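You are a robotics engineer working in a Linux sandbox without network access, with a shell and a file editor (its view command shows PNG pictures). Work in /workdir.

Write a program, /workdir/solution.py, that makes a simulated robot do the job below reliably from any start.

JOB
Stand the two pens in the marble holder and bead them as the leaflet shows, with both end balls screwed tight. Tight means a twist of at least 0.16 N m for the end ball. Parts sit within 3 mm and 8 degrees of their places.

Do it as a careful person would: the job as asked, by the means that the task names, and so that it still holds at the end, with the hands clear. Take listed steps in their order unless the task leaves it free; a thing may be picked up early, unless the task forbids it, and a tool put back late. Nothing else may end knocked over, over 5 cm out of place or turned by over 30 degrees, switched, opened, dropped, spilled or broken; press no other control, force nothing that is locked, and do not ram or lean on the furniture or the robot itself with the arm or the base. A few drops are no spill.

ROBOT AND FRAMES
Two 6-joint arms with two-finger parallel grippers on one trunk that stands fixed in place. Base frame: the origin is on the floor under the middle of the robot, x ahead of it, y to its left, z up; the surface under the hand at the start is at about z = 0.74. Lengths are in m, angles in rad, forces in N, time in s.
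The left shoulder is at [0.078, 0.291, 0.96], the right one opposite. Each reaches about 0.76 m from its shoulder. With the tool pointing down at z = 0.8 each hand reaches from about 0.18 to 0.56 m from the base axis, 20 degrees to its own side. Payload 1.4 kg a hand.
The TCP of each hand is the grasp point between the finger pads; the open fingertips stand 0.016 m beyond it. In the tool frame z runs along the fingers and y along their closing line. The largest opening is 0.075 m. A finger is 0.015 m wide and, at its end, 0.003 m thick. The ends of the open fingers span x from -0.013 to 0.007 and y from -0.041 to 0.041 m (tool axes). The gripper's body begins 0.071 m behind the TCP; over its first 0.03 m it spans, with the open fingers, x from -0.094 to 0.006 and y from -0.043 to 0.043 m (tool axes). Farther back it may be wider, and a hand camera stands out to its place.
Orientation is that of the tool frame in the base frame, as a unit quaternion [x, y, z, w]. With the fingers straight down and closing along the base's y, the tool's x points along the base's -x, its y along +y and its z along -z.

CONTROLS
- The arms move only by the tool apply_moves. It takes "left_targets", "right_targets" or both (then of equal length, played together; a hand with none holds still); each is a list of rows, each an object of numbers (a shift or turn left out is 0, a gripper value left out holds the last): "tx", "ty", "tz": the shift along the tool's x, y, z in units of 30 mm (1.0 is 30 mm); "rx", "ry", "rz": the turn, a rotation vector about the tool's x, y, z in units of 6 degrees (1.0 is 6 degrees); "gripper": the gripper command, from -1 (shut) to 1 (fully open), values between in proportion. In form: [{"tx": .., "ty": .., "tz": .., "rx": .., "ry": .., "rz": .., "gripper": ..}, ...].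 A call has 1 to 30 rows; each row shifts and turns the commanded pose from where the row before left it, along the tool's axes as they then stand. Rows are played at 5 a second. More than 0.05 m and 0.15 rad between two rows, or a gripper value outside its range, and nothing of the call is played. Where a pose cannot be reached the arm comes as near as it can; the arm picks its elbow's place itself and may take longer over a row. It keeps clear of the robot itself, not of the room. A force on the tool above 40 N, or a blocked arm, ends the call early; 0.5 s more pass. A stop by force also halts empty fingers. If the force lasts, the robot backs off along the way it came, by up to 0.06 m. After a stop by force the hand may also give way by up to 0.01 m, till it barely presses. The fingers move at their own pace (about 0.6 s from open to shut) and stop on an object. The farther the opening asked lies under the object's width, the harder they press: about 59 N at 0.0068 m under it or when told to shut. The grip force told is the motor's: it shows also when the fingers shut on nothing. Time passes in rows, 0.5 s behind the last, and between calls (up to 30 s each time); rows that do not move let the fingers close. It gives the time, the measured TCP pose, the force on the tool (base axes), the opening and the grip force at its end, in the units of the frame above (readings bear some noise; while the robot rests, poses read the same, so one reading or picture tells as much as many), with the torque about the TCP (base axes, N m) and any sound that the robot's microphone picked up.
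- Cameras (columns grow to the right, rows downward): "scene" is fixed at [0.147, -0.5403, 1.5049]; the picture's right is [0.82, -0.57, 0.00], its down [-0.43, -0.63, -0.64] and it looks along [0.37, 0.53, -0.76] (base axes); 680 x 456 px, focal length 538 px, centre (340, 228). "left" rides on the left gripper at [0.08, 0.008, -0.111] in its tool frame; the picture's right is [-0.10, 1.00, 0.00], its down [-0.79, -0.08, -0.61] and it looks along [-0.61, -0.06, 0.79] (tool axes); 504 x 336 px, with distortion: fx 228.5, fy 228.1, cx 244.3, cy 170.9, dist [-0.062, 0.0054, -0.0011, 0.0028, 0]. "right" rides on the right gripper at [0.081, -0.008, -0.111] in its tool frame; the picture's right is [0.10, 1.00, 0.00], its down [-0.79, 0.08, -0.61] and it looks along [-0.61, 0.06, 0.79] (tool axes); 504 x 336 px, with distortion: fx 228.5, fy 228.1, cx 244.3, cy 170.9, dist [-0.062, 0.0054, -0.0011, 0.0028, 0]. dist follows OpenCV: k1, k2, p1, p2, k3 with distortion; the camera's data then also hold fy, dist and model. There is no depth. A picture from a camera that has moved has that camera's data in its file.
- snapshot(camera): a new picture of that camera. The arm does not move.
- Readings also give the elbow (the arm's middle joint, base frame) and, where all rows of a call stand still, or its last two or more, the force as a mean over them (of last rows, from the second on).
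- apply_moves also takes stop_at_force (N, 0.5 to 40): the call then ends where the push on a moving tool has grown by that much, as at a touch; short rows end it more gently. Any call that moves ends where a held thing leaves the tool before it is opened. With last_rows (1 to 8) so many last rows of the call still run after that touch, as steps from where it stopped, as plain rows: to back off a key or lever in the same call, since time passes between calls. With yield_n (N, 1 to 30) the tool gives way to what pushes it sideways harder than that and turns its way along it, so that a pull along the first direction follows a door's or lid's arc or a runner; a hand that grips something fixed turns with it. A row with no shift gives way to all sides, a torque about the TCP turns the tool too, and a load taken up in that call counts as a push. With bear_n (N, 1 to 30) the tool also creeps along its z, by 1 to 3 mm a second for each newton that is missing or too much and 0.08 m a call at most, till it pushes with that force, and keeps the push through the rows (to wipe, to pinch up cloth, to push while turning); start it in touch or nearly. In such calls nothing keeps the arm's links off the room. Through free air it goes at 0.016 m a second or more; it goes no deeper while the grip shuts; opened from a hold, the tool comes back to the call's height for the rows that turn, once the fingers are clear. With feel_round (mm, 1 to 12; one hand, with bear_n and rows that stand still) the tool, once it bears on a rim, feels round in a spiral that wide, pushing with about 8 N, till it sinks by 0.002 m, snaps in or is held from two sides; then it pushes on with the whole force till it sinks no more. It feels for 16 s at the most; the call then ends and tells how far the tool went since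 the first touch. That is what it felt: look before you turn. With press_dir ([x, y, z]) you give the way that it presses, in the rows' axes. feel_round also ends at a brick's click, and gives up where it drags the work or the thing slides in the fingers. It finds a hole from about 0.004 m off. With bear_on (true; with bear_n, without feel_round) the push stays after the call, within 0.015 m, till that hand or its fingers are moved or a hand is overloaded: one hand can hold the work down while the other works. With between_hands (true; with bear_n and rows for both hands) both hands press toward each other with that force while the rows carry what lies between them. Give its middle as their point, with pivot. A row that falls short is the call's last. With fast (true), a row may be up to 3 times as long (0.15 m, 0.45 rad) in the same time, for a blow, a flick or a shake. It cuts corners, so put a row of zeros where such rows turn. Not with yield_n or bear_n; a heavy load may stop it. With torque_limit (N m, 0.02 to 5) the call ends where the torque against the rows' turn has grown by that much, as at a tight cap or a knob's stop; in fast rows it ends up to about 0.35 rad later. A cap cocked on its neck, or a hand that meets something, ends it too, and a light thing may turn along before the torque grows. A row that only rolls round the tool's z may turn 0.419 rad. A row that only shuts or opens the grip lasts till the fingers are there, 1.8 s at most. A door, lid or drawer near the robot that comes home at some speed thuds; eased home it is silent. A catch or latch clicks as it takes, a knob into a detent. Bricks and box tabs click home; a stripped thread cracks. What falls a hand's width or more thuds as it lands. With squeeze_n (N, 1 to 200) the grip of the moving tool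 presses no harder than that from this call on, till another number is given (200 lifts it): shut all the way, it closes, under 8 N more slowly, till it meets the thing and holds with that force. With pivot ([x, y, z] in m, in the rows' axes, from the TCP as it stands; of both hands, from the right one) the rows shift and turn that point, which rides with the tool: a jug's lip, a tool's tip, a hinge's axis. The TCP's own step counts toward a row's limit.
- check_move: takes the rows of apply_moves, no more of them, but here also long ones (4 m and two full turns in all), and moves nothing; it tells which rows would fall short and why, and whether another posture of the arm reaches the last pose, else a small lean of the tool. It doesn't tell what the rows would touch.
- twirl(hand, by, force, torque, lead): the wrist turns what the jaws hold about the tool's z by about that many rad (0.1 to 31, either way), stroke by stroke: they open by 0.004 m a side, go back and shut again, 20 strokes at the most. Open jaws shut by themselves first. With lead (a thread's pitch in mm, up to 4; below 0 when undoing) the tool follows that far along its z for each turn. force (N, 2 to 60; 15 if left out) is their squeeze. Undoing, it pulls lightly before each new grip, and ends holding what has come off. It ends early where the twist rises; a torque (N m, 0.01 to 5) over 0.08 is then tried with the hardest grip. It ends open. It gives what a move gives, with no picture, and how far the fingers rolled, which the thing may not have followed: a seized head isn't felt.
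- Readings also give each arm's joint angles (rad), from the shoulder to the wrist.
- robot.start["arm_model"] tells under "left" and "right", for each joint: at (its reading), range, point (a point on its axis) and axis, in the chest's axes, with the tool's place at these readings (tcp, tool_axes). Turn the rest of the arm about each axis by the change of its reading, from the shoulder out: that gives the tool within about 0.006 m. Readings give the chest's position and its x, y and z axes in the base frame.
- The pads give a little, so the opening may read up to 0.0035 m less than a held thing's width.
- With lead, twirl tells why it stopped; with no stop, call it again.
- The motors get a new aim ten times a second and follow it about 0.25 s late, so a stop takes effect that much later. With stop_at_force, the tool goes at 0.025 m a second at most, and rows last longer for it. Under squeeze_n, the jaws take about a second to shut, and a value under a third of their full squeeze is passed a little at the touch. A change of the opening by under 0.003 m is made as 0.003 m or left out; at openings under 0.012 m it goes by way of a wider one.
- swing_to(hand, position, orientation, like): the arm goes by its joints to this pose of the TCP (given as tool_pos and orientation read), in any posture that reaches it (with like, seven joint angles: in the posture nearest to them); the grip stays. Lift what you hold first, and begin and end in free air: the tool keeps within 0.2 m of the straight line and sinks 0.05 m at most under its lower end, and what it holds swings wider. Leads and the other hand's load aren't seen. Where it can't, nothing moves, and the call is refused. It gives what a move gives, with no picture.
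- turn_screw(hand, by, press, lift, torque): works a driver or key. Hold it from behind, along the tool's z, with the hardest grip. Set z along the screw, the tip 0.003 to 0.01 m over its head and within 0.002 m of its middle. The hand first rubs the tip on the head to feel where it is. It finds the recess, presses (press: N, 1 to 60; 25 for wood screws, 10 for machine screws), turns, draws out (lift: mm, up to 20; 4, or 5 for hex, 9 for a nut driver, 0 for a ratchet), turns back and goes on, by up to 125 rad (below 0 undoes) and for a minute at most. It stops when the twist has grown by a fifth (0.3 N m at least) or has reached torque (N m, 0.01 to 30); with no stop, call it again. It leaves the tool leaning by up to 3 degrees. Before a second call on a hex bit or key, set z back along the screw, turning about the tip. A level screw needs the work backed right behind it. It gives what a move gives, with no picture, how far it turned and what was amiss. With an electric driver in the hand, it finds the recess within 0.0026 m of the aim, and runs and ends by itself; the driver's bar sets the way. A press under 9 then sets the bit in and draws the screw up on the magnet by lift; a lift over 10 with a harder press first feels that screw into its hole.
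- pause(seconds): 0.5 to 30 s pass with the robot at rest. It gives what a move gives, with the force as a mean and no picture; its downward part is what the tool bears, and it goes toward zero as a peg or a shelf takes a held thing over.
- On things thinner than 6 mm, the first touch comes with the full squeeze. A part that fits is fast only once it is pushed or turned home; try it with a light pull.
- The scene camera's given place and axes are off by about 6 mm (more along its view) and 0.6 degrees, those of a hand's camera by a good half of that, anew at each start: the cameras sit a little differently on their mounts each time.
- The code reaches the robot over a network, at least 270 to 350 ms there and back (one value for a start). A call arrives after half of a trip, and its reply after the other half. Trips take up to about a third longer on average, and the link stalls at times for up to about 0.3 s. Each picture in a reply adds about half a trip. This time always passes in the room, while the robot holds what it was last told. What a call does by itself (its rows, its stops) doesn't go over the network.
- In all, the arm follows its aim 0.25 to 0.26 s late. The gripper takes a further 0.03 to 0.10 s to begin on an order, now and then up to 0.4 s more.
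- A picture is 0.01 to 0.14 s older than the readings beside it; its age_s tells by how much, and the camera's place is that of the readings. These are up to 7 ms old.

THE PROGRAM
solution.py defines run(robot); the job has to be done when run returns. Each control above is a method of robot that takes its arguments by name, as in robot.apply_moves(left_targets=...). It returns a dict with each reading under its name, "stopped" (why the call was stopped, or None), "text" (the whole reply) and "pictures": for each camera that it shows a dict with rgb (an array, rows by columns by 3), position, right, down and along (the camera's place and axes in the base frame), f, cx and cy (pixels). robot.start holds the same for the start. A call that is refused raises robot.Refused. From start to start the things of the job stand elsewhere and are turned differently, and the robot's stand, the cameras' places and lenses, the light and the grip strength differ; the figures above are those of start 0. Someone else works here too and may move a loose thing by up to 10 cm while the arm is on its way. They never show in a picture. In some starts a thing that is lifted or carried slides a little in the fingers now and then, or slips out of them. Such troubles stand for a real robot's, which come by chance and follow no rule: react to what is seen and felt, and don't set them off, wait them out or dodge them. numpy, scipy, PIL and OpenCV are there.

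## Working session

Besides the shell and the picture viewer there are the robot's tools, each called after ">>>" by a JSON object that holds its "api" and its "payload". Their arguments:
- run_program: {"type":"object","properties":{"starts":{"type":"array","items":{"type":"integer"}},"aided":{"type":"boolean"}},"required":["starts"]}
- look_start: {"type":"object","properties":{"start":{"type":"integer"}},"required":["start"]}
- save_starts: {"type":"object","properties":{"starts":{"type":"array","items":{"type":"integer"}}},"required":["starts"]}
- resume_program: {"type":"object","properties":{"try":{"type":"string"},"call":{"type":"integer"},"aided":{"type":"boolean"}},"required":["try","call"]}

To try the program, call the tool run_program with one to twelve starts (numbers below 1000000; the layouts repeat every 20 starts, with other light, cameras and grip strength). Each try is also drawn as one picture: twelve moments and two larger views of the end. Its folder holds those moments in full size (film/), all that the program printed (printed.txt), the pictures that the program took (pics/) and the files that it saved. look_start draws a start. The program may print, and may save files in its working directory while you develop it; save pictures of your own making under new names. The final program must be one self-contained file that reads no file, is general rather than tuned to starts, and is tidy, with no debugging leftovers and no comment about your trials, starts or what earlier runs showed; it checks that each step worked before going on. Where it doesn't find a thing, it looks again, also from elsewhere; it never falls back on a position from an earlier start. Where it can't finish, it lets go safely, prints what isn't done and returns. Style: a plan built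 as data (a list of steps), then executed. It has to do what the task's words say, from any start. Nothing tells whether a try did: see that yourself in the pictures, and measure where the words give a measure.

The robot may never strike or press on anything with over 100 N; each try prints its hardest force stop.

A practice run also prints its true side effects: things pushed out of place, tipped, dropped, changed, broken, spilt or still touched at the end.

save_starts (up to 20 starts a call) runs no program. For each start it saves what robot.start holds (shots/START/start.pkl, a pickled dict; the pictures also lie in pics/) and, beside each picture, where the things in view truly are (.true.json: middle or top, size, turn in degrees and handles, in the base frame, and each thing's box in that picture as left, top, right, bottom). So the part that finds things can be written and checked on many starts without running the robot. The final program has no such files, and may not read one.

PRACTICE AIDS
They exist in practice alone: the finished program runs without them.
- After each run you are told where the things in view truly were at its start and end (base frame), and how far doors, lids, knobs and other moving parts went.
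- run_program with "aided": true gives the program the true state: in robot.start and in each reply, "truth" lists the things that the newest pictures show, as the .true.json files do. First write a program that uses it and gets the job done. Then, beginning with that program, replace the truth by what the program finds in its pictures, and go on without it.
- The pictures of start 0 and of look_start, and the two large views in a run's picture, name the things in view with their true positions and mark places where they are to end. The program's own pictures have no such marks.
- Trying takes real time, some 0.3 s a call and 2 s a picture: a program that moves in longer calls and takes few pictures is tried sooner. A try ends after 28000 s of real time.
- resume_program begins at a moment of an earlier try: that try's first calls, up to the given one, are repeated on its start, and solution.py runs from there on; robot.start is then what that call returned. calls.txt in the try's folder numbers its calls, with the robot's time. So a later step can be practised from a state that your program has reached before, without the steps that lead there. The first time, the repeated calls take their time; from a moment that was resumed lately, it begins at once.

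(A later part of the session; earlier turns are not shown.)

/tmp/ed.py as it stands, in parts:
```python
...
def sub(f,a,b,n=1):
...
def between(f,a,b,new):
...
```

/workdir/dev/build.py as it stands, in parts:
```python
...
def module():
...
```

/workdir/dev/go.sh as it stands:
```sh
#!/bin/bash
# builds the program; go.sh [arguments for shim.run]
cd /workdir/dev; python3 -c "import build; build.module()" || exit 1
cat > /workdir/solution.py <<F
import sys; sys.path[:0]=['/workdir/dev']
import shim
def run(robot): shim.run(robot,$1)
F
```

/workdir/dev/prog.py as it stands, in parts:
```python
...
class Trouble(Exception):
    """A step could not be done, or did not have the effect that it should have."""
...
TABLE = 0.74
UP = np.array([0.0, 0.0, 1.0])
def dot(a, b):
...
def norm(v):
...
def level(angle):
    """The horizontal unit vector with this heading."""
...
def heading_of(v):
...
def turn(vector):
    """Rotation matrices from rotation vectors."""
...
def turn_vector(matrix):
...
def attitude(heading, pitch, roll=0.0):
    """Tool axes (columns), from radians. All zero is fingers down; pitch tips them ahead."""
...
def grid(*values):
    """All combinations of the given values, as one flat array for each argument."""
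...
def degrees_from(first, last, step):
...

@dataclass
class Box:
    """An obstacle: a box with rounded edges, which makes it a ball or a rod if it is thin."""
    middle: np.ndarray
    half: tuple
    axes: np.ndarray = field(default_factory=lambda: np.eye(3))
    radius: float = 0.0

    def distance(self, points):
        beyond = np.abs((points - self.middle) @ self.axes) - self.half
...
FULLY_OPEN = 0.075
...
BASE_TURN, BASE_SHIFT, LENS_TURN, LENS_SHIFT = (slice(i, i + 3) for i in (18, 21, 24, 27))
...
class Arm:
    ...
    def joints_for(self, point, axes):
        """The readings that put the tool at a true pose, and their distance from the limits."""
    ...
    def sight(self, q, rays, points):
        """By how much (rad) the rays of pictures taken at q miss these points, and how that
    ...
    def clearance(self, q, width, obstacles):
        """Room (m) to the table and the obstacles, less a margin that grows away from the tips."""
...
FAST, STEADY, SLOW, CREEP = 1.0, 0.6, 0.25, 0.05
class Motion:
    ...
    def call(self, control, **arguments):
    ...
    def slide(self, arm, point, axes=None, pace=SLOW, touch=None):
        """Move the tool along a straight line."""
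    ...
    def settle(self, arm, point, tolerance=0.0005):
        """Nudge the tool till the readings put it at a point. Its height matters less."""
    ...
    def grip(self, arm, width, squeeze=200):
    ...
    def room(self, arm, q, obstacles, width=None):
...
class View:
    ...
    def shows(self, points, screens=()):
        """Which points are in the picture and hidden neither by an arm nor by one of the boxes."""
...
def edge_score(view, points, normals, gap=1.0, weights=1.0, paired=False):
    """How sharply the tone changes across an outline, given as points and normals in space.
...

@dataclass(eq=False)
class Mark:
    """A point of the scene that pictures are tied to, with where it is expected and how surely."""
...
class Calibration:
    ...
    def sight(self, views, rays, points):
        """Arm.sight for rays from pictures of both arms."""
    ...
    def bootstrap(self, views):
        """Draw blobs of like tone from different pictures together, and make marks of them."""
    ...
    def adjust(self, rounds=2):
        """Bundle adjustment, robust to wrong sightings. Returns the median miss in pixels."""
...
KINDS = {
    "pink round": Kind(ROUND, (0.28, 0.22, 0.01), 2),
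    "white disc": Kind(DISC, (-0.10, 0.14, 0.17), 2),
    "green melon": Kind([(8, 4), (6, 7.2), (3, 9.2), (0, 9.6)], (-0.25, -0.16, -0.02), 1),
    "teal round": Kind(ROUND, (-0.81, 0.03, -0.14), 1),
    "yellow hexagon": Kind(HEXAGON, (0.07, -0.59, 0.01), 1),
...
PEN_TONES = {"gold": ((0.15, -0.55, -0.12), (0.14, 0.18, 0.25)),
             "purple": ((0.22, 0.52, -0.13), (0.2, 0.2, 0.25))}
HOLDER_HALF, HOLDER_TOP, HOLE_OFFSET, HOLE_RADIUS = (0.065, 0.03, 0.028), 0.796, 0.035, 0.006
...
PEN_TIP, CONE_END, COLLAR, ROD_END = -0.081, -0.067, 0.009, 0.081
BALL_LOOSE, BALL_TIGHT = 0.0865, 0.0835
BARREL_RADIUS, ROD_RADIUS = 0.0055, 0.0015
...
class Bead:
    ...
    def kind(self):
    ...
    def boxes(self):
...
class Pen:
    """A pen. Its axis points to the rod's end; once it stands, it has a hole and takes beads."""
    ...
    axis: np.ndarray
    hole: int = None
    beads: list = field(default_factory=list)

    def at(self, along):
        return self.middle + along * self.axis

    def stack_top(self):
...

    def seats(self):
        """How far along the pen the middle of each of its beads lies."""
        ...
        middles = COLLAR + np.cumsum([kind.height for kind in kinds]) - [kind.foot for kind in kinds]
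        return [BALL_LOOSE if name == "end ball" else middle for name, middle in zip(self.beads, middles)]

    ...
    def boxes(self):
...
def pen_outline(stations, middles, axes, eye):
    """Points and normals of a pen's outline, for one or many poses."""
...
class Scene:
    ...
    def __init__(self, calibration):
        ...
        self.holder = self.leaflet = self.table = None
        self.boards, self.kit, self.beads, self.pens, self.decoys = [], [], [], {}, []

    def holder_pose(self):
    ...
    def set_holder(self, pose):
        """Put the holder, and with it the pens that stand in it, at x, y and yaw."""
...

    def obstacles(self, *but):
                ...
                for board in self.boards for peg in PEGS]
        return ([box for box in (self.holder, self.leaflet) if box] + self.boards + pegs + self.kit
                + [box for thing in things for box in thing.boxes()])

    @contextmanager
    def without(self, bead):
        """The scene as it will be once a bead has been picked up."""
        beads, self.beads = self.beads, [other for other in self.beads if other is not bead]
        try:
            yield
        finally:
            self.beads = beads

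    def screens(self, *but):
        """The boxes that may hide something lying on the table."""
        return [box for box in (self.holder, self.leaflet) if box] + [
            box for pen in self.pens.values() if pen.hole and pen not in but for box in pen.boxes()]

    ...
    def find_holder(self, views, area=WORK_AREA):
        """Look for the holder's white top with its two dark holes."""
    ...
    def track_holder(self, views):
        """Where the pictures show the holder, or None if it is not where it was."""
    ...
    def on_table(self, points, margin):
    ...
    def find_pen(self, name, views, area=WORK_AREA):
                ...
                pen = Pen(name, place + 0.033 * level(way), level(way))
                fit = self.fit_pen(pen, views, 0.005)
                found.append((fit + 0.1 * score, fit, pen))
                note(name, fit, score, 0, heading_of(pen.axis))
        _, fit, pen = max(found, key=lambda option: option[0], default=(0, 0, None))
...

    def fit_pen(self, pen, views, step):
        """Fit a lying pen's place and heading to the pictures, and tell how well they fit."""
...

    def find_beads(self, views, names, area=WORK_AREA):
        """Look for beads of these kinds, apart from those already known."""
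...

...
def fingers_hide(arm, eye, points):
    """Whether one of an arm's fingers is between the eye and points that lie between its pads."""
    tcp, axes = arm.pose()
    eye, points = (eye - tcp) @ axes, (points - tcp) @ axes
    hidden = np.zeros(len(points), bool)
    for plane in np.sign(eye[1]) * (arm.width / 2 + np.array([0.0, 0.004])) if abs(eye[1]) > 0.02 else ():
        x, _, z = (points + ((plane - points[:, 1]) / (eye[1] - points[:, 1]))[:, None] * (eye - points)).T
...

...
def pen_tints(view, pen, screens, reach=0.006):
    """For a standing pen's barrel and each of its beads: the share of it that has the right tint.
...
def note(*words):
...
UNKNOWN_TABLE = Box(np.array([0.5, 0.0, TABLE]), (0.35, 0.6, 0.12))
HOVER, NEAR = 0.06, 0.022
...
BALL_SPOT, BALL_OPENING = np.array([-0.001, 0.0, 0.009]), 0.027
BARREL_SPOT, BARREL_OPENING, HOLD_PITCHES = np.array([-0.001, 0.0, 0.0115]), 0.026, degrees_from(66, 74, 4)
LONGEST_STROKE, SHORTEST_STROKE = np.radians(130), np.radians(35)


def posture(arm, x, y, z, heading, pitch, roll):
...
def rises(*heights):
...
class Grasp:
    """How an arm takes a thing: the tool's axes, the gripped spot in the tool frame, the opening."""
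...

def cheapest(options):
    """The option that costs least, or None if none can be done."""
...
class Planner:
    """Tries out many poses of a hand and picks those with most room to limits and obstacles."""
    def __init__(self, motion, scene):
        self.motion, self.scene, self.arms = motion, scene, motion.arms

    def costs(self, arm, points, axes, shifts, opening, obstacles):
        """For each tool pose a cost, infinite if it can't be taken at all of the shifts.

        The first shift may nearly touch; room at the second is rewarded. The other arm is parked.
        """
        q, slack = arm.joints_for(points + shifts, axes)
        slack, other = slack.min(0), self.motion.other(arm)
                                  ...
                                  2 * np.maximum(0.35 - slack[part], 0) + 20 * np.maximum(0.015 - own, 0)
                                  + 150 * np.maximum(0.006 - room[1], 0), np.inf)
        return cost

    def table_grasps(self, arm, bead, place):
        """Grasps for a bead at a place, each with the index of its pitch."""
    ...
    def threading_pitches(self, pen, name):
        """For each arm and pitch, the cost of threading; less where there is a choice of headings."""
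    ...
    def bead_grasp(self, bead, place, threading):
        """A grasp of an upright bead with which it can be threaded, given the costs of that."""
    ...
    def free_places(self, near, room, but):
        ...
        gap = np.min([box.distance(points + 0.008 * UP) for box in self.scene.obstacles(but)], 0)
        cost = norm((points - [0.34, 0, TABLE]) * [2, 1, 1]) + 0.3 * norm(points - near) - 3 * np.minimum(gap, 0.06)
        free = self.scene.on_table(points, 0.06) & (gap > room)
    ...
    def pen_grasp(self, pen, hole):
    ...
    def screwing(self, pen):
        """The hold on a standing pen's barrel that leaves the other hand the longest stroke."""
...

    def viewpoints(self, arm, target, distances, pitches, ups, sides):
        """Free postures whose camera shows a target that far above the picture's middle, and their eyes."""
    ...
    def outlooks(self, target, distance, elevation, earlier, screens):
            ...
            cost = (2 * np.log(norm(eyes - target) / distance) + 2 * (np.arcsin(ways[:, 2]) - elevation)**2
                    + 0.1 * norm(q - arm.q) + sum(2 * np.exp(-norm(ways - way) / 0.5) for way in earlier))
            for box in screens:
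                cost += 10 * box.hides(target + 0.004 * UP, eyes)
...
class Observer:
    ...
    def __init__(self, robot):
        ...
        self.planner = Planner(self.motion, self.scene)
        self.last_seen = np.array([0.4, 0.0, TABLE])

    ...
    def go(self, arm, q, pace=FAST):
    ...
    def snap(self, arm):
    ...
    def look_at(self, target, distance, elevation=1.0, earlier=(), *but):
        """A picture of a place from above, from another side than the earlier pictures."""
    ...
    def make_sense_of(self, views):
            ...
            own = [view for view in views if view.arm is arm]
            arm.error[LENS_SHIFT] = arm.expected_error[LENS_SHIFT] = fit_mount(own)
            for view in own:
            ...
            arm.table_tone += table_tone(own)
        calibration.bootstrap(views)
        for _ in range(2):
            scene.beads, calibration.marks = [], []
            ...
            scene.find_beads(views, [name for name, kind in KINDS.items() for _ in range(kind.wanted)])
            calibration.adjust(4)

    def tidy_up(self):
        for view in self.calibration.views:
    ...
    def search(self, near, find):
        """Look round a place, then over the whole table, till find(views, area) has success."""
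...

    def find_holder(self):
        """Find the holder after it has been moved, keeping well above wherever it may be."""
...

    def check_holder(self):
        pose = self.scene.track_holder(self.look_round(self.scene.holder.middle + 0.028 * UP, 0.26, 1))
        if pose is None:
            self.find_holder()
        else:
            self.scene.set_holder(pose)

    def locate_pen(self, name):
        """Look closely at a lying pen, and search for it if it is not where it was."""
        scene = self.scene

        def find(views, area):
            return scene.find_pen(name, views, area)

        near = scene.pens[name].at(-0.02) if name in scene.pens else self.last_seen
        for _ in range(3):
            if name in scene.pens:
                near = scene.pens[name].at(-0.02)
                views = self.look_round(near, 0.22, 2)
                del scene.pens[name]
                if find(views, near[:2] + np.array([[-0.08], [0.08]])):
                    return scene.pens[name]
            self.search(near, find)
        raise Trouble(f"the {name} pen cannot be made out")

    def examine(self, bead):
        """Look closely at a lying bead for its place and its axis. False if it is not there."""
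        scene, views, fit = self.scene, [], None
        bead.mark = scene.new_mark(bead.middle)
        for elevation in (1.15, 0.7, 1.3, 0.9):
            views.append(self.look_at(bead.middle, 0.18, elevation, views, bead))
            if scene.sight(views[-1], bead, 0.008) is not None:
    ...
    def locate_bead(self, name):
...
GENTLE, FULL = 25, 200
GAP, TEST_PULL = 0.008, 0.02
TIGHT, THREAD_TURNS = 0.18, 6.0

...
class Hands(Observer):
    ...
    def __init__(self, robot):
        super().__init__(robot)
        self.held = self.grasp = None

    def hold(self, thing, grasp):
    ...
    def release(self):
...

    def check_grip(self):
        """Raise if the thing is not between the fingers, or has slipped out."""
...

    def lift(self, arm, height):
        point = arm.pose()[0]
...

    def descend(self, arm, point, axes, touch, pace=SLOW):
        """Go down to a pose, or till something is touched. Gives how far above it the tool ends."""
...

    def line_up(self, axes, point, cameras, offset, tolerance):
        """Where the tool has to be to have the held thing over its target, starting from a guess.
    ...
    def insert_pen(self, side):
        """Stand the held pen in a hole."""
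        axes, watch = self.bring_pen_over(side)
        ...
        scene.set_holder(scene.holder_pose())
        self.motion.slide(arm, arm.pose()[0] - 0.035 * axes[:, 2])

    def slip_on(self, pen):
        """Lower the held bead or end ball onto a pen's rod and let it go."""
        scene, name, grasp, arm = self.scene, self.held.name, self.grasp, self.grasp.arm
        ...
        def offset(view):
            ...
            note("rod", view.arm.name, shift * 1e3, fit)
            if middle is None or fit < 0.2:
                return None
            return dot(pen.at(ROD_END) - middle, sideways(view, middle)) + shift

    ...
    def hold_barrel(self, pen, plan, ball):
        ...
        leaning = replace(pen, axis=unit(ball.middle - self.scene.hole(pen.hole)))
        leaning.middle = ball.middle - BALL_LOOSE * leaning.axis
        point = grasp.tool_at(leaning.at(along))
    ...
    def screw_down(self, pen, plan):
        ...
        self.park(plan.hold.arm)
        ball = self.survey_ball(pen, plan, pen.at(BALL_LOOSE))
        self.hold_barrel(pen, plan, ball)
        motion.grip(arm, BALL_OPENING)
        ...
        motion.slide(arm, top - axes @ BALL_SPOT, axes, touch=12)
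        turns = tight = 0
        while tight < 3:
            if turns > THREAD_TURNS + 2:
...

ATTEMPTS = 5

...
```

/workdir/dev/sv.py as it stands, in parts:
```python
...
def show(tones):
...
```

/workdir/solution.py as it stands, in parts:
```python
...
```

```bash
cd /workdir/dev; cat > /tmp/e1.py <<'EOF'
from ed import *
# ---- scene
sub('p4','''                fit = self.fit_pen(pen, views, 0.005)
                found.append((fit + 0.1 * score, fit, pen))
                note(name, fit, score, 0, heading_of(pen.axis))''','''                fit = self.fit_pen(pen, views, 0.005)
                found.append((fit + self.rod_fit(pen, views) + 0.1 * score, fit, pen))
                note(name, fit, self.rod_fit(pen, views), score, heading_of(pen.axis))''')
sub('p4','''    def find_beads(self''','''    def rod_fit(self, pen, views):
        """How much of a lying pen's thin rod the pictures show. This tells its ends apart."""
        stations = np.linspace(COLLAR + 0.005, ROD_END - 0.003, 30), np.full(30, ROD_RADIUS)
        outlines = [pen_outline(stations, pen.middle, pen.axis, view.eye) for view in views]
        fits = [edge_score(view, *outline, 1.0, view.shows(outline[0], self.screens()), True)
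                for view, outline in zip(views, outlines)]
        return np.mean(np.sort(fits)[-4:])

    def find_beads(self''')
sub('p4','''    def screens(self, *but):''','''    @contextmanager
    def finished(self, pose):
        """The scene as it will be with both pens standing beaded, and the holder at this pose."""
        holder, pens = self.holder, self.pens
        self.pens = {name: Pen(name, UP, UP, hole, ["pink round"] * 4 + ["end ball"])
                     for name, hole in zip(PEN_TONES, (1, -1))}
        self.set_holder(pose)
        try:
            yield
        finally:
            self.holder, self.pens = holder, pens

    def screens(self, *but):''')
sub('p4','''    hole: int = None
    beads: list = field(default_factory=list)
''','''    hole: int = None
    beads: list = field(default_factory=list)
    turns: float = 0.0
''')
sub('p4','self.boards, self.kit, self.beads, self.pens, self.decoys = [], [], [], {}, []','self.boards, self.kit, self.beads, self.pens = [], [], [], {}\n        self.decoys, self.keep_out = [], []')
sub('p4','''        return ([box for box in (self.holder, self.leaflet) if box] + self.boards + pegs + self.kit
                + [box for thing in things for box in thing.boxes()])''','''        return ([box for box in (self.holder, self.leaflet) if box and box not in but] + self.boards + pegs
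                + self.kit + self.keep_out + [box for thing in things for box in thing.boxes()])''')
sub('p1','@dataclass\nclass Box:','@dataclass(eq=False)\nclass Box:')
# ---- planner
sub('p5','''        self.motion, self.scene, self.arms = motion, scene, motion.arms
''','''        self.motion, self.scene, self.arms = motion, scene, motion.arms
        self.shunned = {arm: [] for arm in self.arms}
''')
sub('p5','''        The first shift may nearly touch; room at the second is rewarded. The other arm is parked.
''','''        The first shift may nearly touch; room at the second is rewarded. The other arm is parked.
        Postures like those in which something has just gone wrong cost more.
''')
sub('p5','''                                  + 150 * np.maximum(0.006 - room[1], 0), np.inf)
        return cost
''','''                                  + 150 * np.maximum(0.006 - room[1], 0), np.inf)
        return cost + sum(0.6 * np.exp(-(norm(q[0] - bad) / 0.4)**2) for bad in self.shunned[arm])
''')
sub('p5','''                    + 0.1 * norm(q - arm.q) + sum(2 * np.exp(-norm(ways - way) / 0.5) for way in earlier))''','''                    + 0.1 * norm(q - arm.q) + sum(2 * np.exp(-norm(ways - way) / 0.5) for way in earlier)
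                    + 2 * bool(len(arm.load)))''')
sub('p5','''    def viewpoints(self''','''    def screwing_cost(self, pose):
        """How hard it will be to screw on both end balls with the holder at this pose."""
        with self.scene.finished(pose):
            return max(plan.cost if plan else np.inf for plan in map(self.screwing, self.scene.pens.values()))

    def holder_shift(self):
        """A grasp across the holder and a pose close by at which the hands get at the pens better."""
        scene, now = self.scene, self.scene.holder_pose()
        obstacles = scene.obstacles(scene.holder, *(pen for pen in scene.pens.values() if pen.hole))
        side, pitch, along = grid([0, np.pi], degrees_from(-20, 70, 10), [0, -0.025, 0.025, -0.05, 0.05])
        axes = attitude(now[2] + side, pitch)
        spots = (scene.holder.middle + 0.01 * UP - along[:, None] * level(now[2]))[:, None] - scene.holder.middle
        foot = np.stack(grid(np.linspace(-1, 1, 14), np.linspace(-1, 1, 7), [0]), -1) * HOLDER_HALF
        options = []
        for way, spin in zip(*grid(degrees_from(-60, 60, 30), degrees_from(-22, 22, 22))):
            shift = HOLDER_SHIFT * level(heading_of(HANDY - scene.holder.middle) + way)
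            pose = now + np.r_[shift[:2], spin]
            swept = np.vstack([(now + share * (pose - now)) * [1, 1, 0] + [0, 0, TABLE + 0.008]
                               + foot @ turn((now[2] + share * spin) * UP).T for share in (0.5, 1)])
            if min(box.distance(swept).min() for box in obstacles) < 0.006 or not scene.on_table(swept, 0).all():
                continue
            later, change = self.screwing_cost(pose), turn(spin * UP)
            for arm in self.arms:
                cost = later + 10 * np.abs(along) + 0.4 * (pitch - 0.3)**2 + sum(
                    self.costs(arm, scene.holder.middle + moved + spots[:, 0] @ skew.T, skew @ axes,
                               rises(0, 0.005, NEAR, HOVER), FULLY_OPEN, scene.obstacles(scene.holder)) / 2
                    for moved, skew in ((0, np.eye(3)), (shift, change)))
                i = np.argmin(cost)
                options.append(HolderShift(Grasp(arm, axes[i], -spots[i, 0] @ axes[i], FULLY_OPEN, 0), pose, cost[i]))
        return cheapest(options)

    def viewpoints(self''')
sub('p5','''def cheapest(options):''','''@dataclass
class HolderShift:
    """A grasp, whose spot is the holder's middle, and the pose to which the holder is to be drawn."""
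    grasp: Grasp
    pose: np.ndarray
    cost: float


def cheapest(options):''')
sub('p5','''LONGEST_STROKE, SHORTEST_STROKE = np.radians(130), np.radians(35)
''','''LONGEST_STROKE, SHORTEST_STROKE = np.radians(130), np.radians(35)
HANDY, HOLDER_SHIFT = np.array([0.34, 0.0, TABLE]), 0.035
''')
sub('p5','norm((points - [0.34, 0, TABLE]) * [2, 1, 1])','norm((points - HANDY) * [2, 1, 1])')
sub('p5','''        spots = (scene.holder.middle + 0.01 * UP - along[:, None] * level(now[2]))[:, None] - scene.holder.middle
''','''        spots = 0.01 * UP + along[:, None] * level(now[2])
''')
sub('p5','spots[:, 0] @ skew.T','spots @ skew.T')
sub('p5','-spots[i, 0] @ axes[i]','-spots[i] @ axes[i]')
# ---- looking
between('p6','    def find_holder(self):','    def locate_pen(','''    def check_holder(self):
        """Look where the holder is, keeping clear of wherever it may be. Tells if it has been moved."""
        scene, old = self.scene, self.scene.holder
        tall = any(pen.hole for pen in scene.pens.values())
        scene.keep_out = [Box(old.middle, (0.12, 0.09, 0.14 if tall else 0.02), old.axes, 0.02)
                          if old else UNKNOWN_TABLE]
        try:
            pose = scene.track_holder([self.look_at(old.middle + HOLDER_HALF[2] * UP, 0.26)]) if old else None
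            if pose is None:
                self.search(old.middle if old else HANDY, scene.find_holder)
            else:
                scene.set_holder(pose)
        finally:
            scene.keep_out = []
        return pose is None or norm(scene.holder.middle - old.middle) > 0.004

    def confirm(self, pen, camera):
        """Whether a pen is seen standing with its newest part, by this camera or else from elsewhere."""
        views = [self.snap(camera)]
        while True:
            shares = pen_tints(views[-1], pen, self.scene.screens(pen))
            note("confirm", views[-1].arm.name, shares)
            if shares[-1] > 0.6 and np.nanmean(shares) > 0.6:
                return True
            if len(views) == 4:
                return False
            if len(views) == 1:
                self.check_holder()
            views.append(self.look_at(pen.at(pen.stack_top()), 0.2, 0.4, views, pen))

''')
sub('p6','self.last_seen = np.array([0.4, 0.0, TABLE])','self.last_seen = HANDY')
sub('p6','''            arm.error[LENS_SHIFT] = arm.expected_error''','''            arm.error[:] = 0
            arm.error[LENS_SHIFT] = arm.expected_error''')
sub('p6','''        calibration.bootstrap(views)
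        for _ in range(2):''','''        scene.pens, calibration.marks = {}, []
        calibration.bootstrap(views)
        for _ in range(2):''')
sub('p6','''            calibration.adjust(4)

    def tidy_up''','''            miss = calibration.adjust(4)
        note("survey", miss, len(scene.beads))
        if miss > 1.5 or len(scene.beads) < 8:
            scene.table = None
            raise Trouble("the pictures of the table do not agree")

    def tidy_up''')
# ---- hands
sub('p7','''        self.held = self.grasp = None
''','''        self.held = self.grasp = self.origin = None
''')
sub('p7','''        tcp, axes = arm.pose()
        return replace(grasp, axes=axes, spot=(point - tcp) @ axes * [1, 0, 1])
''','''        tcp, axes = arm.pose()
        self.origin = axes, point
        return replace(grasp, axes=axes, spot=(point - tcp) @ axes * [1, 0, 1])
''')
sub('p7','''    def descend(self''','''    def withdraw(self, arm):
        """Free a hand from close quarters: back along its fingers if they lie flat and are empty, else up."""
        loaded = len(arm.load) > 0
        if not loaded and arm.squeeze > 5:
            self.motion.grip(arm, min(arm.width + 0.014, FULLY_OPEN))
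        if arm.clearance(arm.q, arm.width, self.obstacles()) < 0.015:
            point, axes = arm.pose()
            way = -axes[:, 2] if axes[2, 2] > -0.45 and not loaded else UP
            steps = point + np.arange(0.01, 0.065, 0.01)[:, None] * way
            reachable = np.cumprod(arm.joints_for(steps, axes)[1] > 0.02).sum()
            if reachable:
                self.motion.slide(arm, steps[reachable - 1], touch=20)

    def descend(self''')
sub('p7','''    def line_up(self''','''    def shift_holder(self, shift):
        """Grip the holder across its width and draw it over the table to a new pose."""
        scene, arm = self.scene, shift.grasp.arm

        def sighted(view):
            pose = scene.track_holder([view]) if view else scene.holder_pose()
            return None if pose is None else np.r_[pose[:2], scene.holder.middle[2]]

        grasp = self.reach_for(shift.grasp, sighted)
        self.motion.grip(arm, 0, FULL)
        if abs(arm.width - 2 * HOLDER_HALF[1]) > 0.005:
            raise Trouble(f"the {arm.name} hand missed the holder")
        axes = turn((shift.pose - scene.holder_pose())[2] * UP) @ grasp.axes
        scene.set_holder(shift.pose)
        self.motion.slide(arm, scene.holder.middle - axes @ grasp.spot + 0.002 * UP, axes, CREEP)
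        self.motion.grip(arm, FULLY_OPEN)
        self.lift(arm, HOVER)

    def line_up(self''')
sub('p7','''        self.motion.slide(arm, arm.pose()[0] - 0.035 * axes[:, 2])

''','''        self.motion.slide(arm, arm.pose()[0] - 0.035 * axes[:, 2])
        return watch[-1]

''')
sub('p7','"""Stand the held pen in a hole."""','"""Stand the held pen in a hole. Gives an arm whose camera has it in sight."""')
sub('p7','''"""Lower the held bead or end ball onto a pen's rod and let it go."""''','''"""Lower the held bead or end ball onto a pen's rod. Gives an arm whose camera has it in sight."""''')
sub('p7','''            if middle is None or fit < 0.2:
                return None
            return dot(pen.at(ROD_END)''','''            note("tints", pen_tints(view, pen, scene.screens(pen) + [held]))
            if middle is None or fit < 0.2 or (pen_tints(view, pen, scene.screens(pen) + [held]) < 0.4).all():
                return None
            return dot(pen.at(ROD_END)''')
between('p7','        turns = tight = 0\n',None,'''        stops = 0
        while stops < 3:
            middle = top - (BALL_LOOSE - BALL_TIGHT) * (min(pen.turns, THREAD_TURNS) - before) / THREAD_TURNS * UP
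            motion.settle(arm, middle - axes @ BALL_SPOT, 0.0008)
            motion.grip(arm, 0, FULL)
            if abs(arm.width - KINDS["end ball"].width + 0.001) > 0.003:
                raise Trouble(f"the {arm.name} hand missed the {pen.name} pen's end ball")
            width, begun = arm.width, arm.pose()[1]
            stopped = self.stroke(plan, middle, last, STEADY, TIGHT)
            pen.turns += norm(turn_vector(arm.pose()[1] @ begun.T)) / (2 * np.pi)
            note("stroke", pen.turns, stopped, width * 1e3, arm.width * 1e3, arm.force, arm.torque[2], plan.hold.arm.width * 1e3)
            stops = stops + 1 if stopped else 0
            motion.grip(arm, BALL_OPENING)
            if pen.turns > before + THREAD_TURNS + 2:
                raise Trouble(f"the {pen.name} pen's end ball does not get tight")
            self.stroke(plan, middle, first, FAST)
        if pen.turns < THREAD_TURNS - 1:
            raise Trouble(f"the {pen.name} pen's end ball sticks before it is home")
        self.lift(arm, 0.03)
        self.withdraw(plan.hold.arm)
''')
sub('p7','''        ball = self.survey_ball(pen, plan, pen.at(BALL_LOOSE))
''','''        before = min(pen.turns, THREAD_TURNS)
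        ball = self.survey_ball(pen, plan, pen.at(pen.seats()[-1]))
''')
sub('p4','''        return [BALL_LOOSE if name == "end ball" else middle for name, middle in zip(self.beads, middles)]''','''        ball = np.interp(self.turns, [0, THREAD_TURNS], [BALL_LOOSE, BALL_TIGHT])
        return [ball if name == "end ball" else middle for name, middle in zip(self.beads, middles)]''')
sub('p4','BALL_LOOSE, BALL_TIGHT = 0.0865, 0.0835','BALL_LOOSE, BALL_TIGHT, THREAD_TURNS = 0.0865, 0.0835, 6.0')
sub('p7','TIGHT, THREAD_TURNS = 0.18, 6.0','TIGHT = 0.18')
sub('p7','leaning.middle = ball.middle - BALL_LOOSE * leaning.axis','leaning.middle = ball.middle - pen.seats()[-1] * leaning.axis')
sub('p7','''        before = min(pen.turns, THREAD_TURNS)
        ball =''','''        ball =''')
sub('p7','''        stops = 0
        while stops < 3:
            middle = top - (BALL_LOOSE - BALL_TIGHT) * (min(pen.turns, THREAD_TURNS) - before) / THREAD_TURNS * UP
''','''        stops, seat, enough = 0, pen.seats()[-1], max(pen.turns, THREAD_TURNS) + 2
        while stops < 3:
            middle = top - (seat - pen.seats()[-1]) * UP
''')
sub('p7','if pen.turns > before + THREAD_TURNS + 2:','if pen.turns > enough:')
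between('p8','ATTEMPTS = 5',None,'''ATTEMPTS = 6
LEFT, RIGHT = 1, -1


class Job(Hands):
    """The steps of the plan. Each can be begun anew after trouble, and goes on from where it had got to."""

    def __init__(self, robot):
        super().__init__(robot)
        self.holder_shifted = False

    def place_holder(self):
        """Leave the holder where it is, unless the hands could not screw the balls on there."""
        self.check_holder()
        self.bring_holder_in_reach()

    def bring_holder_in_reach(self):
        if self.holder_shifted or np.isfinite(self.planner.screwing_cost(self.scene.holder_pose())):
            return
        self.put_back()
        shift = self.planner.holder_shift()
        note("shift", shift and (shift.pose - self.scene.holder_pose(), shift.cost))
        if shift:
            self.shift_holder(shift)
            self.holder_shifted = True
            self.check_holder()

    def clear_the_way(self):
        """Move the parts that the hands could no longer get at once the pens stand."""
        with self.scene.finished(self.scene.holder_pose()):
            barred = [bead for bead in self.scene.beads if bead.name not in SPARES
                      and not any(self.planner.table_grasps(arm, bead, bead.middle) for arm in self.arms)]
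            threading = [self.planner.threading_pitches(self.scene.pens["gold"], bead.name) for bead in barred]
        for bead, costs in zip(barred, threading):
            transfer = self.examine(bead) and self.planner.transfer(bead, costs)
            note("barred", bead.name, bool(transfer))
            if transfer:
                self.move_bead(bead, *transfer)

    def hole_on(self, side):
        """The hole that is on the robot's left or right, or the one that is still free."""
        taken = [pen.hole for pen in self.scene.pens.values() if pen.hole]
        return -taken[0] if taken else side * (1 if self.scene.holder.axes[1, 0] > 0 else -1)

    def stand(self, name, side):
        camera = self.arms[0]
        if name not in self.scene.pens or not self.scene.pens[name].hole:
            if not self.held:
                pen = self.locate_pen(name)
                grasp = self.planner.pen_grasp(pen, self.hole_on(side))
                if not grasp:
                    raise Trouble(f"the {name} pen is out of reach")
                self.pick_pen(pen, grasp)
            camera = self.insert_pen(self.hole_on(side))
        if not self.confirm(self.scene.pens[name], camera):
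            del self.scene.pens[name]
            raise Trouble(f"the {name} pen does not stand in the holder")

    def move_bead(self, bead, pick, put, place):
        self.pick_bead(bead, pick)
        self.put_down(put.axes, place)

    def fetch(self, name, pen):
        """Pick up a bead so that it can be threaded, setting it down elsewhere first if need be."""
        threading = self.planner.threading_pitches(pen, name)
        for _ in range(4):
            bead = self.locate_bead(name)
            grasp = self.planner.bead_grasp(bead, bead.middle, threading) if bead.axis[2] > 0.99 else None
            if grasp:
                return self.pick_bead(bead, grasp)
            transfer = self.planner.transfer(bead, threading)
            if not transfer:
                raise Trouble(f"the {name} is out of reach")
            self.move_bead(bead, *transfer)
        raise Trouble(f"the {name} will not stand upright")

    def thread(self, pen_name, name, place):
        """Put a bead or end ball on a pen, on top of as many others as its place says."""
        pen, camera = self.scene.pens[pen_name], self.arms[0]
        if len(pen.beads) == place:
            if not self.held:
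                self.fetch(name, pen)
            camera = self.slip_on(pen)
        if not self.confirm(pen, camera):
            pen.beads.pop()
            raise Trouble(f"the {name} is not on the {pen_name} pen")

    def tighten(self, pen_name):
        pen = self.scene.pens[pen_name]
        self.check_holder()
        plan = self.planner.screwing(pen)
        if not plan:
            raise Trouble(f"the hands cannot both get at the {pen_name} pen")
        self.screw_down(pen, plan)
        if not self.confirm(pen, plan.turner):
            raise Trouble(f"the {pen_name} pen does not look as it should")

    def free_hands(self):
        """Draw both hands out of close quarters, the upper one first, and see if they still hold a part."""
        self.motion.call("pause", seconds=0.5)
        if self.held and not self.still_held():
            self.release()
        for arm in sorted(self.arms, key=lambda arm: -arm.pose()[0][2]):
            self.withdraw(arm)

    def put_back(self):
        if self.held:
            self.put_down(*self.origin)

    def recover(self):
        """Get ready for another attempt. A part stays in the hand only if the holder was the trouble."""
        for arm in self.arms:
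            self.planner.shunned[arm].append(arm.q)
        self.free_hands()
        if self.scene.table:
            if not self.check_holder():
                self.put_back()
            self.bring_holder_in_reach()

    def attempt(self, action, arguments):
        """Carry out a step, with further attempts after trouble. Tells whether it is done."""
        self.planner.shunned = {arm: [] for arm in self.arms}
        for number in range(ATTEMPTS):
            self.tidy_up()
            note("STEP", action.__name__, *arguments)
            try:
                if number:
                    self.recover()
                action(self, *arguments)
                return True
            except Trouble as trouble:
                print(f"Trouble: {trouble}.")
        return False

    def stand_clear(self):
        """Put back whatever is held and take both hands away, as far as that can safely be done."""
        for action, *arguments in ([self.free_hands], [self.put_back], *([self.park, arm] for arm in self.arms)):
            try:
                action(*arguments)
            except Trouble as trouble:
                print(f"Trouble: {trouble}.")


BEADS = {"gold": ("pink round", "white disc", "green melon", "white disc", "pink round"),
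         "purple": ("teal round", "yellow hexagon", "brown barrel", "orange hexagon")}
SPARES = ("red hexagon", "blue round", "black disc")
PLAN = [
    ("find the parts", Job.survey),
    ("have the holder within reach", Job.place_holder),
    ("move parts that the pens would bar", Job.clear_the_way),
    ("stand the gold pen in the holder", Job.stand, "gold", LEFT),
    ("stand the purple pen in the holder", Job.stand, "purple", RIGHT),
    *((f"thread a {bead} on the {pen} pen", Job.thread, pen, bead, place)
      for pen, beads in BEADS.items() for place, bead in enumerate(beads)),
    ("set an end ball on the gold pen", Job.thread, "gold", "end ball", len(BEADS["gold"])),
    ("screw the gold pen's end ball tight", Job.tighten, "gold"),
    ("set an end ball on the purple pen", Job.thread, "purple", "end ball", len(BEADS["purple"])),
    ("screw the purple pen's end ball tight", Job.tighten, "purple"),
]


def run(robot):
    job, done = Job(robot), 0
    try:
        for _, action, *arguments in PLAN:
            if not job.attempt(action, arguments):
                break
            done += 1
    finally:
        job.stand_clear()
        if done < len(PLAN):
            print("Not done: " + "; ".join(step[0] for step in PLAN[done:]) + ".")
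        else:
            print("Both pens stand beaded in the holder, with their end balls tight.")
''')
between('p7','    def check_grip(self):','    def lift(','''    def still_held(self):
        width = 2 * ROD_RADIUS if isinstance(self.held, Pen) else self.held.kind.width
        return max(width - 0.006, 0.0012) < self.grasp.arm.width < width + 0.002

    def check_grip(self):
        """Raise if the thing is not between the fingers, or has slipped out."""
        if not self.still_held():
            name, arm = self.held.name, self.grasp.arm
            note("width", arm.width * 1e3)
            self.release()
            raise Trouble(f"the {arm.name} hand does not hold the {name}")

''')
EOF
python3 /tmp/e1.py && python3 -c "import build; build.module()" && cat > t40.py <<'EOF'
from t16 import *
import prog
from shim import fmt
O=surveyed(RUNS[5]); S=O.scene; S.keep_out=[]; P=Planner(O.motion,S); t0=time.time()
print(RUNS[5],S.holder_pose(),P.screwing_cost(S.holder_pose()))
sh=P.holder_shift(); print(sh and (sh.pose-S.holder_pose(),sh.cost,sh.grasp.arm.name,sh.grasp.axes[:,2],sh.grasp.spot,P.screwing_cost(sh.pose)),time.time()-t0)
for run in RUNS:
    O=surveyed(run); S=O.scene; S.keep_out=[]; P=Planner(O.motion,S); t0=time.time()
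    with S.finished(S.holder_pose()):
        barred=[b for b in S.beads if b.name not in SPARES and not any(P.table_grasps(a,b,b.middle) for a in O.arms)]
        th=[P.threading_pitches(S.pens['gold'],b.name) for b in barred]
    if barred: print(run,[(b.name,b.middle.round(3),(lambda t:t and t[2])(P.transfer(b,c))) for b,c in zip(barred,th)],time.time()-t0)
EOF
timeout 550 python3 t40.py
```

```text
029_start45 [ 0.49 -0.27 -0.63] inf
(array([-0.03,  0.  ,  0.38]), np.float64(1.3998792523649277), 'right', array([ 0.28, -0.2 , -0.94]), array([0.  , 0.  , 0.01]), np.float64(1.398916269294782)) 8.32395601272583
030_start58 [('end ball', array([ 0.58, -0.08,  0.75]), array([0.38, 0.06, 0.75]))] 2.619321584701538
```

```bash
cd /workdir/dev; python3 - <<'EOF'
from ed import *
sub('p7','axes[2, 2] > -0.45','axes[2, 2] > -0.55')
EOF
df -h /workdir /tmp | cat; du -sh ../runs ../tmp; free -m; ./go.sh "last=99"; python3 -m pyflakes prog.py 2>&1 | head
```

```text
Filesystem      Size  Used Avail Use% Mounted on
/dev/vda        252G  4.5G   77G   6% /
/dev/vda        252G  4.5G   77G   6% /
1.8G	../runs
1.4G	../tmp
               total        used        free      shared  buff/cache   available
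Mem:            3984         324        2585          13        1299        3660
Swap:              0           0           0
python3.13: No module named pyflakes
```

>>> {"api": "run_program", "payload": {"starts": [100,101,105,106,111,118], "aided": true}}

```text
start 100: the program ran to its end; ended at 1963 s after 1088 calls; force stops 0; side effects: none; picture: runs/045_start100/film.png
truly, at the start (base frame, m): marble pen holder middle [0.501, -0.004, 0.768], turned 142.0 degrees; beadable pen middle [0.332, -0.058, 0.758], turned -176.0 degrees; round bead middle [0.315, -0.286, 0.748], turned -178.0 degrees; disc bead middle [0.437, 0.17, 0.759], turned -95.0 degrees; melon bead middle [0.517, -0.283, 0.748], turned -86.0 degrees; disc bead middle [0.365, -0.192, 0.759], turned -90.0 degrees; round bead middle [0.452, 0.245, 0.748], turned 104.0 degrees; beadable pen middle [0.385, -0.055, 0.758], turned 4.0 degrees; round bead middle [0.337, 0.236, 0.748], turned -97.0 degrees; hexagon bead middle [0.4, -0.298, 0.748], turned -143.0 degrees; barrel bead middle [0.465, 0.107, 0.758], turned 9.0 degrees; hexagon bead middle [0.278, -0.036, 0.748], turned -119.0 degrees; end ball middle [0.301, 0.231, 0.749], turned 146.0 degrees; end ball middle [0.464, -0.127, 0.749], turned -136.0 degrees; spare bead middle [0.373, 0.119, 0.763], turned -95.0 degrees; pen rest middle [0.357, -0.028, 0.747], turned -87.0 degrees
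truly, at the end (base frame, m): marble pen holder middle [0.501, -0.006, 0.768], turned 145.0 degrees; beadable pen middle [0.473, 0.015, 0.827], turned -8.0 degrees; round bead middle [0.475, 0.016, 0.892], turned -62.0 degrees; disc bead middle [0.473, 0.016, 0.856], turned -49.0 degrees; melon bead middle [0.474, 0.016, 0.868], turned 27.0 degrees; disc bead middle [0.474, 0.016, 0.88], turned -66.0 degrees; round bead middle [0.474, 0.016, 0.844], turned 142.0 degrees; beadable pen middle [0.532, -0.027, 0.827], turned 33.0 degrees; round bead middle [0.533, -0.026, 0.844], turned -116.0 degrees; hexagon bead middle [0.533, -0.026, 0.86], turned -35.0 degrees; barrel bead middle [0.533, -0.026, 0.876], turned 42.0 degrees; hexagon bead middle [0.534, -0.026, 0.892], turned -145.0 degrees; end ball middle [0.534, -0.026, 0.909], turned -93.0 degrees; end ball middle [0.475, 0.016, 0.909], turned 96.0 degrees; letter tile middle [0.332, -0.54, 0.769], turned -90.0 degrees; letter tile middle [0.378, -0.54, 0.769], turned -90.0 degrees
Trouble: the left arm cannot reach along the line.
Trouble: the left arm cannot reach along the line.
Both pens stand beaded in the holder, with their end balls tight.

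start 101: the program ran to its end; ended at 513 s after 236 calls; force stops 0; side effects: none; picture: runs/045_start101/film.png
truly, at the start (base frame, m): marble pen holder middle [0.445, 0.016, 0.768], turned 82.0 degrees; beadable pen middle [0.277, 0.068, 0.758], turned 179.0 degrees; round bead middle [0.521, 0.038, 0.748], turned -33.0 degrees; disc bead middle [0.346, 0.259, 0.759], turned -92.0 degrees; melon bead middle [0.229, -0.011, 0.748], turned -112.0 degrees; disc bead middle [0.315, -0.092, 0.759], turned -90.0 degrees; round bead middle [0.233, 0.23, 0.748], turned 178.0 degrees; beadable pen middle [0.331, 0.066, 0.758], turned -1.0 degrees; round bead middle [0.4, 0.167, 0.748], turned 136.0 degrees; hexagon bead middle [0.275, -0.05, 0.748], turned 103.0 degrees; barrel bead middle [0.389, 0.261, 0.758], turned 26.0 degrees; hexagon bead middle [0.497, -0.192, 0.748], turned -109.0 degrees; end ball middle [0.265, 0.329, 0.749], turned 145.0 degrees; end ball middle [0.379, -0.059, 0.747], turned 176.0 degrees; letter tile middle [0.328, -0.44, 0.769], turned -90.0 degrees; letter tile middle [0.282, -0.44, 0.769], turned -90.0 degrees
truly, at the end (base frame, m): marble pen holder middle [0.445, 0.016, 0.768], turned 82.0 degrees; beadable pen middle [0.45, 0.052, 0.827], turned -55.0 degrees; round bead middle [0.521, 0.038, 0.748], turned -33.0 degrees; disc bead middle [0.346, 0.259, 0.759], turned -92.0 degrees; melon bead middle [0.229, -0.011, 0.748], turned -112.0 degrees; disc bead middle [0.315, -0.092, 0.759], turned -90.0 degrees; round bead middle [0.233, 0.23, 0.748], turned 178.0 degrees; beadable pen middle [0.331, 0.066, 0.758], turned -2.0 degrees; round bead middle [0.4, 0.167, 0.748], turned 136.0 degrees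; hexagon bead middle [0.275, -0.05, 0.748], turned 103.0 degrees; barrel bead middle [0.389, 0.261, 0.758], turned 26.0 degrees; hexagon bead middle [0.497, -0.192, 0.748], turned -109.0 degrees; end ball middle [0.265, 0.329, 0.749], turned 145.0 degrees; end ball middle [0.379, -0.059, 0.747], turned 176.0 degrees; letter tile middle [0.282, -0.44, 0.769], turned -90.0 degrees; letter tile middle [0.328, -0.44, 0.769], turned -90.0 degrees
Trouble: the purple pen cannot be made out.
Trouble: the purple pen is out of reach.
Trouble: the purple pen cannot be made out.
Trouble: the purple pen is out of reach.
Trouble: the purple pen is out of reach.
Trouble: the purple pen is out of reach.
Not done: stand the purple pen in the holder; thread a pink round on the gold pen; thread

start 105: the program ran to its end; ended at 2029 s after 1066 calls; force stops 0; side effects: none; picture: runs/045_start105/film.png
truly, at the start (base frame, m): marble pen holder middle [0.501, -0.267, 0.768], turned -37.0 degrees; beadable pen middle [0.375, 0.088, 0.758], turned 180.0 degrees; round bead middle [0.616, -0.143, 0.748], turned 125.0 degrees; disc bead middle [0.51, 0.271, 0.759], turned -85.0 degrees; melon bead middle [0.284, -0.12, 0.748], turned 59.0 degrees; disc bead middle [0.367, -0.092, 0.759], turned -91.0 degrees; round bead middle [0.47, 0.251, 0.758], turned 41.0 degrees; beadable pen middle [0.429, 0.088, 0.758], turned 0.0 degrees; round bead middle [0.596, 0.155, 0.748], turned 102.0 degrees; hexagon bead middle [0.444, -0.038, 0.748], turned -112.0 degrees; barrel bead middle [0.564, 0.298, 0.758], turned -65.0 degrees; hexagon bead middle [0.272, -0.137, 0.749], turned 69.0 degrees; end ball middle [0.669, 0.263, 0.749], turned -33.0 degrees;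 end ball middle [0.298, -0.077, 0.749], turned 105.0 degrees; bead board middle [0.457, -0.121, 0.751], turned -91.0 degrees; spare bead middle [0.547, -0.094, 0.763], turned -91.0 degrees
truly, at the end (base frame, m): marble pen holder middle [0.469, -0.267, 0.768], turned -16.0 degrees; beadable pen middle [0.434, -0.258, 0.827], turned -24.0 degrees; round bead middle [0.434, -0.258, 0.892], turned -37.0 degrees; disc bead middle [0.434, -0.258, 0.88], turned 106.0 degrees; melon bead middle [0.434, -0.258, 0.868], turned 80.0 degrees; disc bead middle [0.434, -0.258, 0.856], turned 27.0 degrees; round bead middle [0.434, -0.258, 0.844], turned 51.0 degrees; beadable pen middle [0.503, -0.277, 0.827], turned -72.0 degrees; round bead middle [0.503, -0.277, 0.844], turned 98.0 degrees; hexagon bead middle [0.503, -0.277, 0.86], turned -11.0 degrees; barrel bead middle [0.503, -0.277, 0.876], turned 129.0 degrees; hexagon bead middle [0.503, -0.277, 0.892], turned -61.0 degrees; end ball middle [0.669, 0.263, 0.749], turned -33.0 degrees; end ball middle [0.434, -0.258, 0.912], turned -145.0 degrees; letter tile middle [0.332, -0.44, 0.769], turned -90.0 degrees; letter tile middle [0.378, -0.44, 0.769], turned -90.0 degrees
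Trouble: the gold pen is out of reach.
Trouble: the fingers met something on the way down.
Trouble: the right hand does not hold the pink round.
Trouble: the part is no longer where it was.
Trouble: the left arm has no clear way.
Trouble: the left arm has no clear way.
Trouble: the left arm has no clear way.
Trouble: the left arm has no clear way.
Trouble: the left arm has no clear way.
Trouble: the left arm has no clear way.
Not done: screw the gold pen's end ball tight; set an end ball on the purple pen; screw th

start 106: the program ran to its end; ended at 2007 s after 1040 calls; force stops 0; side effects: none; picture: runs/045_start106/film.png
truly, at the start (base frame, m): marble pen holder middle [0.576, -0.003, 0.768], turned -84.0 degrees; beadable pen middle [0.37, 0.016, 0.758], turned -170.0 degrees; round bead middle [0.483, 0.054, 0.748], turned 75.0 degrees; disc bead middle [0.555, 0.242, 0.759], turned -98.0 degrees; melon bead middle [0.496, -0.006, 0.748], turned 43.0 degrees; disc bead middle [0.361, -0.146, 0.759], turned -80.0 degrees; round bead middle [0.59, 0.273, 0.748], turned -161.0 degrees; beadable pen middle [0.423, 0.025, 0.758], turned 10.0 degrees; round bead middle [0.578, 0.189, 0.758], turned -24.0 degrees; hexagon bead middle [0.376, -0.286, 0.748], turned 65.0 degrees; barrel bead middle [0.412, 0.296, 0.748], turned -167.0 degrees; hexagon bead middle [0.509, -0.084, 0.748], turned -18.0 degrees; end ball middle [0.347, 0.249, 0.749], turned 57.0 degrees; end ball middle [0.439, -0.139, 0.759], turned -160.0 degrees; letter tile middle [0.382, -0.49, 0.769], turned -90.0 degrees; letter tile middle [0.428, -0.49, 0.769], turned -90.0 degrees
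truly, at the end (base frame, m): marble pen holder middle [0.575, -0.006, 0.768], turned -82.0 degrees; beadable pen middle [0.571, 0.028, 0.827], turned 72.0 degrees; round bead middle [0.572, 0.028, 0.844], turned 124.0 degrees; disc bead middle [0.572, 0.028, 0.856], turned -77.0 degrees; melon bead middle [0.572, 0.028, 0.868], turned 62.0 degrees; disc bead middle [0.572, 0.027, 0.88], turned -22.0 degrees; round bead middle [0.572, 0.027, 0.892], turned 65.0 degrees; beadable pen middle [0.581, -0.042, 0.827], turned 69.0 degrees; round bead middle [0.582, -0.042, 0.844], turned 16.0 degrees; hexagon bead middle [0.581, -0.042, 0.86], turned -158.0 degrees; barrel bead middle [0.582, -0.042, 0.876], turned -142.0 degrees; hexagon bead middle [0.583, -0.042, 0.892], turned 19.0 degrees; end ball middle [0.583, -0.042, 0.909], turned 0.0 degrees; end ball middle [0.572, 0.027, 0.909], turned 166.0 degrees; letter tile middle [0.382, -0.49, 0.769], turned -90.0 degrees; letter tile middle [0.428, -0.49, 0.769], turned -90.0 degrees
Trouble: the right arm has no clear way.
Trouble: the right arm has no clear way.
Trouble: the left arm cannot reach along the line.
Both pens stand beaded in the holder, with their end balls tight.

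start 111: the program ran to its end; ended at 2268 s after 1193 calls; force stops 0; side effects: none; picture: runs/045_start111/film.png
truly, at the start (base frame, m): marble pen holder middle [0.525, -0.013, 0.768], turned -73.0 degrees; beadable pen middle [0.252, -0.011, 0.758], turned -178.0 degrees; round bead middle [0.503, -0.195, 0.758], turned 94.0 degrees; disc bead middle [0.396, 0.242, 0.759], turned -100.0 degrees; melon bead middle [0.391, -0.095, 0.748], turned 142.0 degrees; disc bead middle [0.315, -0.142, 0.759], turned -90.0 degrees; round bead middle [0.245, 0.105, 0.748], turned -144.0 degrees; beadable pen middle [0.305, -0.01, 0.758], turned 3.0 degrees; round bead middle [0.387, 0.282, 0.748], turned 148.0 degrees; hexagon bead middle [0.435, -0.028, 0.748], turned 83.0 degrees; barrel bead middle [0.436, 0.105, 0.748], turned -70.0 degrees; hexagon bead middle [0.592, -0.113, 0.75], turned -50.0 degrees; end ball middle [0.268, 0.263, 0.749], turned 60.0 degrees; end ball middle [0.393, -0.256, 0.749], turned -178.0 degrees; spare bead middle [0.327, 0.198, 0.763], turned -100.0 degrees; bead board middle [0.421, 0.209, 0.751], turned -100.0 degrees
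truly, at the end (base frame, m): marble pen holder middle [0.526, -0.015, 0.768], turned -73.0 degrees; beadable pen middle [0.515, 0.021, 0.827], turned -78.0 degrees; round bead middle [0.514, 0.021, 0.844], turned 128.0 degrees; disc bead middle [0.514, 0.022, 0.88], turned -60.0 degrees; melon bead middle [0.514, 0.021, 0.868], turned -155.0 degrees; disc bead middle [0.514, 0.021, 0.856], turned -35.0 degrees; round bead middle [0.514, 0.022, 0.892], turned 156.0 degrees; beadable pen middle [0.537, -0.049, 0.827], turned -20.0 degrees; round bead middle [0.538, -0.049, 0.844], turned 28.0 degrees; hexagon bead middle [0.538, -0.049, 0.86], turned -170.0 degrees; barrel bead middle [0.539, -0.049, 0.876], turned 5.0 degrees; hexagon bead middle [0.539, -0.049, 0.892], turned -155.0 degrees; end ball middle [0.539, -0.048, 0.909], turned 56.0 degrees; end ball middle [0.514, 0.023, 0.909], turned -109.0 degrees; letter tile middle [0.328, -0.49, 0.769], turned -90.0 degrees; letter tile middle [0.374, -0.49, 0.769], turned -90.0 degrees
Trouble: the part is no longer where it was.
Trouble: the fingers met something on the way down.
Trouble: the part is no longer where it was.
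Trouble: the left arm cannot reach along the line.
Trouble: the right arm stopped: out of reach.
Trouble: the right arm stopped: out of reach.
Both pens stand beaded in the holder, with their end balls tight.

start 118: the program ran to its end; ended at 1334 s after 812 calls; force stops 0; side effects: none; picture: runs/045_start118/film.png
truly, at the start (base frame, m): marble pen holder middle [0.509, -0.056, 0.768], turned -80.0 degrees; beadable pen middle [0.329, -0.032, 0.758], turned 166.0 degrees; round bead middle [0.434, -0.022, 0.748], turned -16.0 degrees; disc bead middle [0.425, 0.168, 0.759], turned -90.0 degrees; melon bead middle [0.399, -0.293, 0.748], turned 117.0 degrees; disc bead middle [0.327, -0.173, 0.759], turned -88.0 degrees; round bead middle [0.5, 0.056, 0.748], turned 28.0 degrees; beadable pen middle [0.381, -0.045, 0.758], turned -13.0 degrees; round bead middle [0.486, 0.228, 0.748], turned -40.0 degrees; hexagon bead middle [0.465, -0.313, 0.748], turned 48.0 degrees; barrel bead middle [0.519, 0.107, 0.758], turned -102.0 degrees; hexagon bead middle [0.436, -0.196, 0.758], turned -9.0 degrees; end ball middle [0.471, 0.201, 0.747], turned -1.0 degrees; end ball middle [0.582, -0.076, 0.749], turned 76.0 degrees; spare bead middle [0.365, 0.112, 0.763], turned -90.0 degrees; bead board middle [0.418, -0.198, 0.751], turned -88.0 degrees
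truly, at the end (base frame, m): marble pen holder middle [0.509, -0.056, 0.768], turned -80.0 degrees; beadable pen middle [0.501, -0.02, 0.827], turned -66.0 degrees; round bead middle [0.5, -0.02, 0.844], turned 117.0 degrees; disc bead middle [0.5, -0.019, 0.88], turned -78.0 degrees; melon bead middle [0.5, -0.02, 0.868], turned -94.0 degrees; disc bead middle [0.5, -0.02, 0.856], turned -3.0 degrees; round bead middle [0.499, -0.019, 0.892], turned 97.0 degrees; beadable pen middle [0.513, -0.091, 0.827], turned -46.0 degrees; round bead middle [0.513, -0.091, 0.844], turned -21.0 degrees; hexagon bead middle [0.512, -0.092, 0.86], turned -168.0 degrees; barrel bead middle [0.512, -0.092, 0.876], turned -65.0 degrees; hexagon bead middle [0.512, -0.091, 0.892], turned 100.0 degrees; end ball middle [0.471, 0.201, 0.747], turned -1.0 degrees; end ball middle [0.582, -0.076, 0.749], turned 76.0 degrees; letter tile middle [0.332, -0.54, 0.769], turned -90.0 degrees; letter tile middle [0.378, -0.54, 0.769], turned -90.0 degrees
Trouble: the part is no longer where it was.
Trouble: the part is no longer where it was.
Trouble: the target is not where it was.
Trouble: the orange hexagon does not go onto the rod.
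Trouble: the end ball is out of reach.
Trouble: the end ball is out of reach.
Trouble: the end ball is out of reach.
Trouble: the end ball is out of reach.
Trouble: the end ball is out of reach.
Trouble: the end ball is out of reach.
Not done: set an end ball on the gold pen; screw the gold pen's end ball tight; set an end
```

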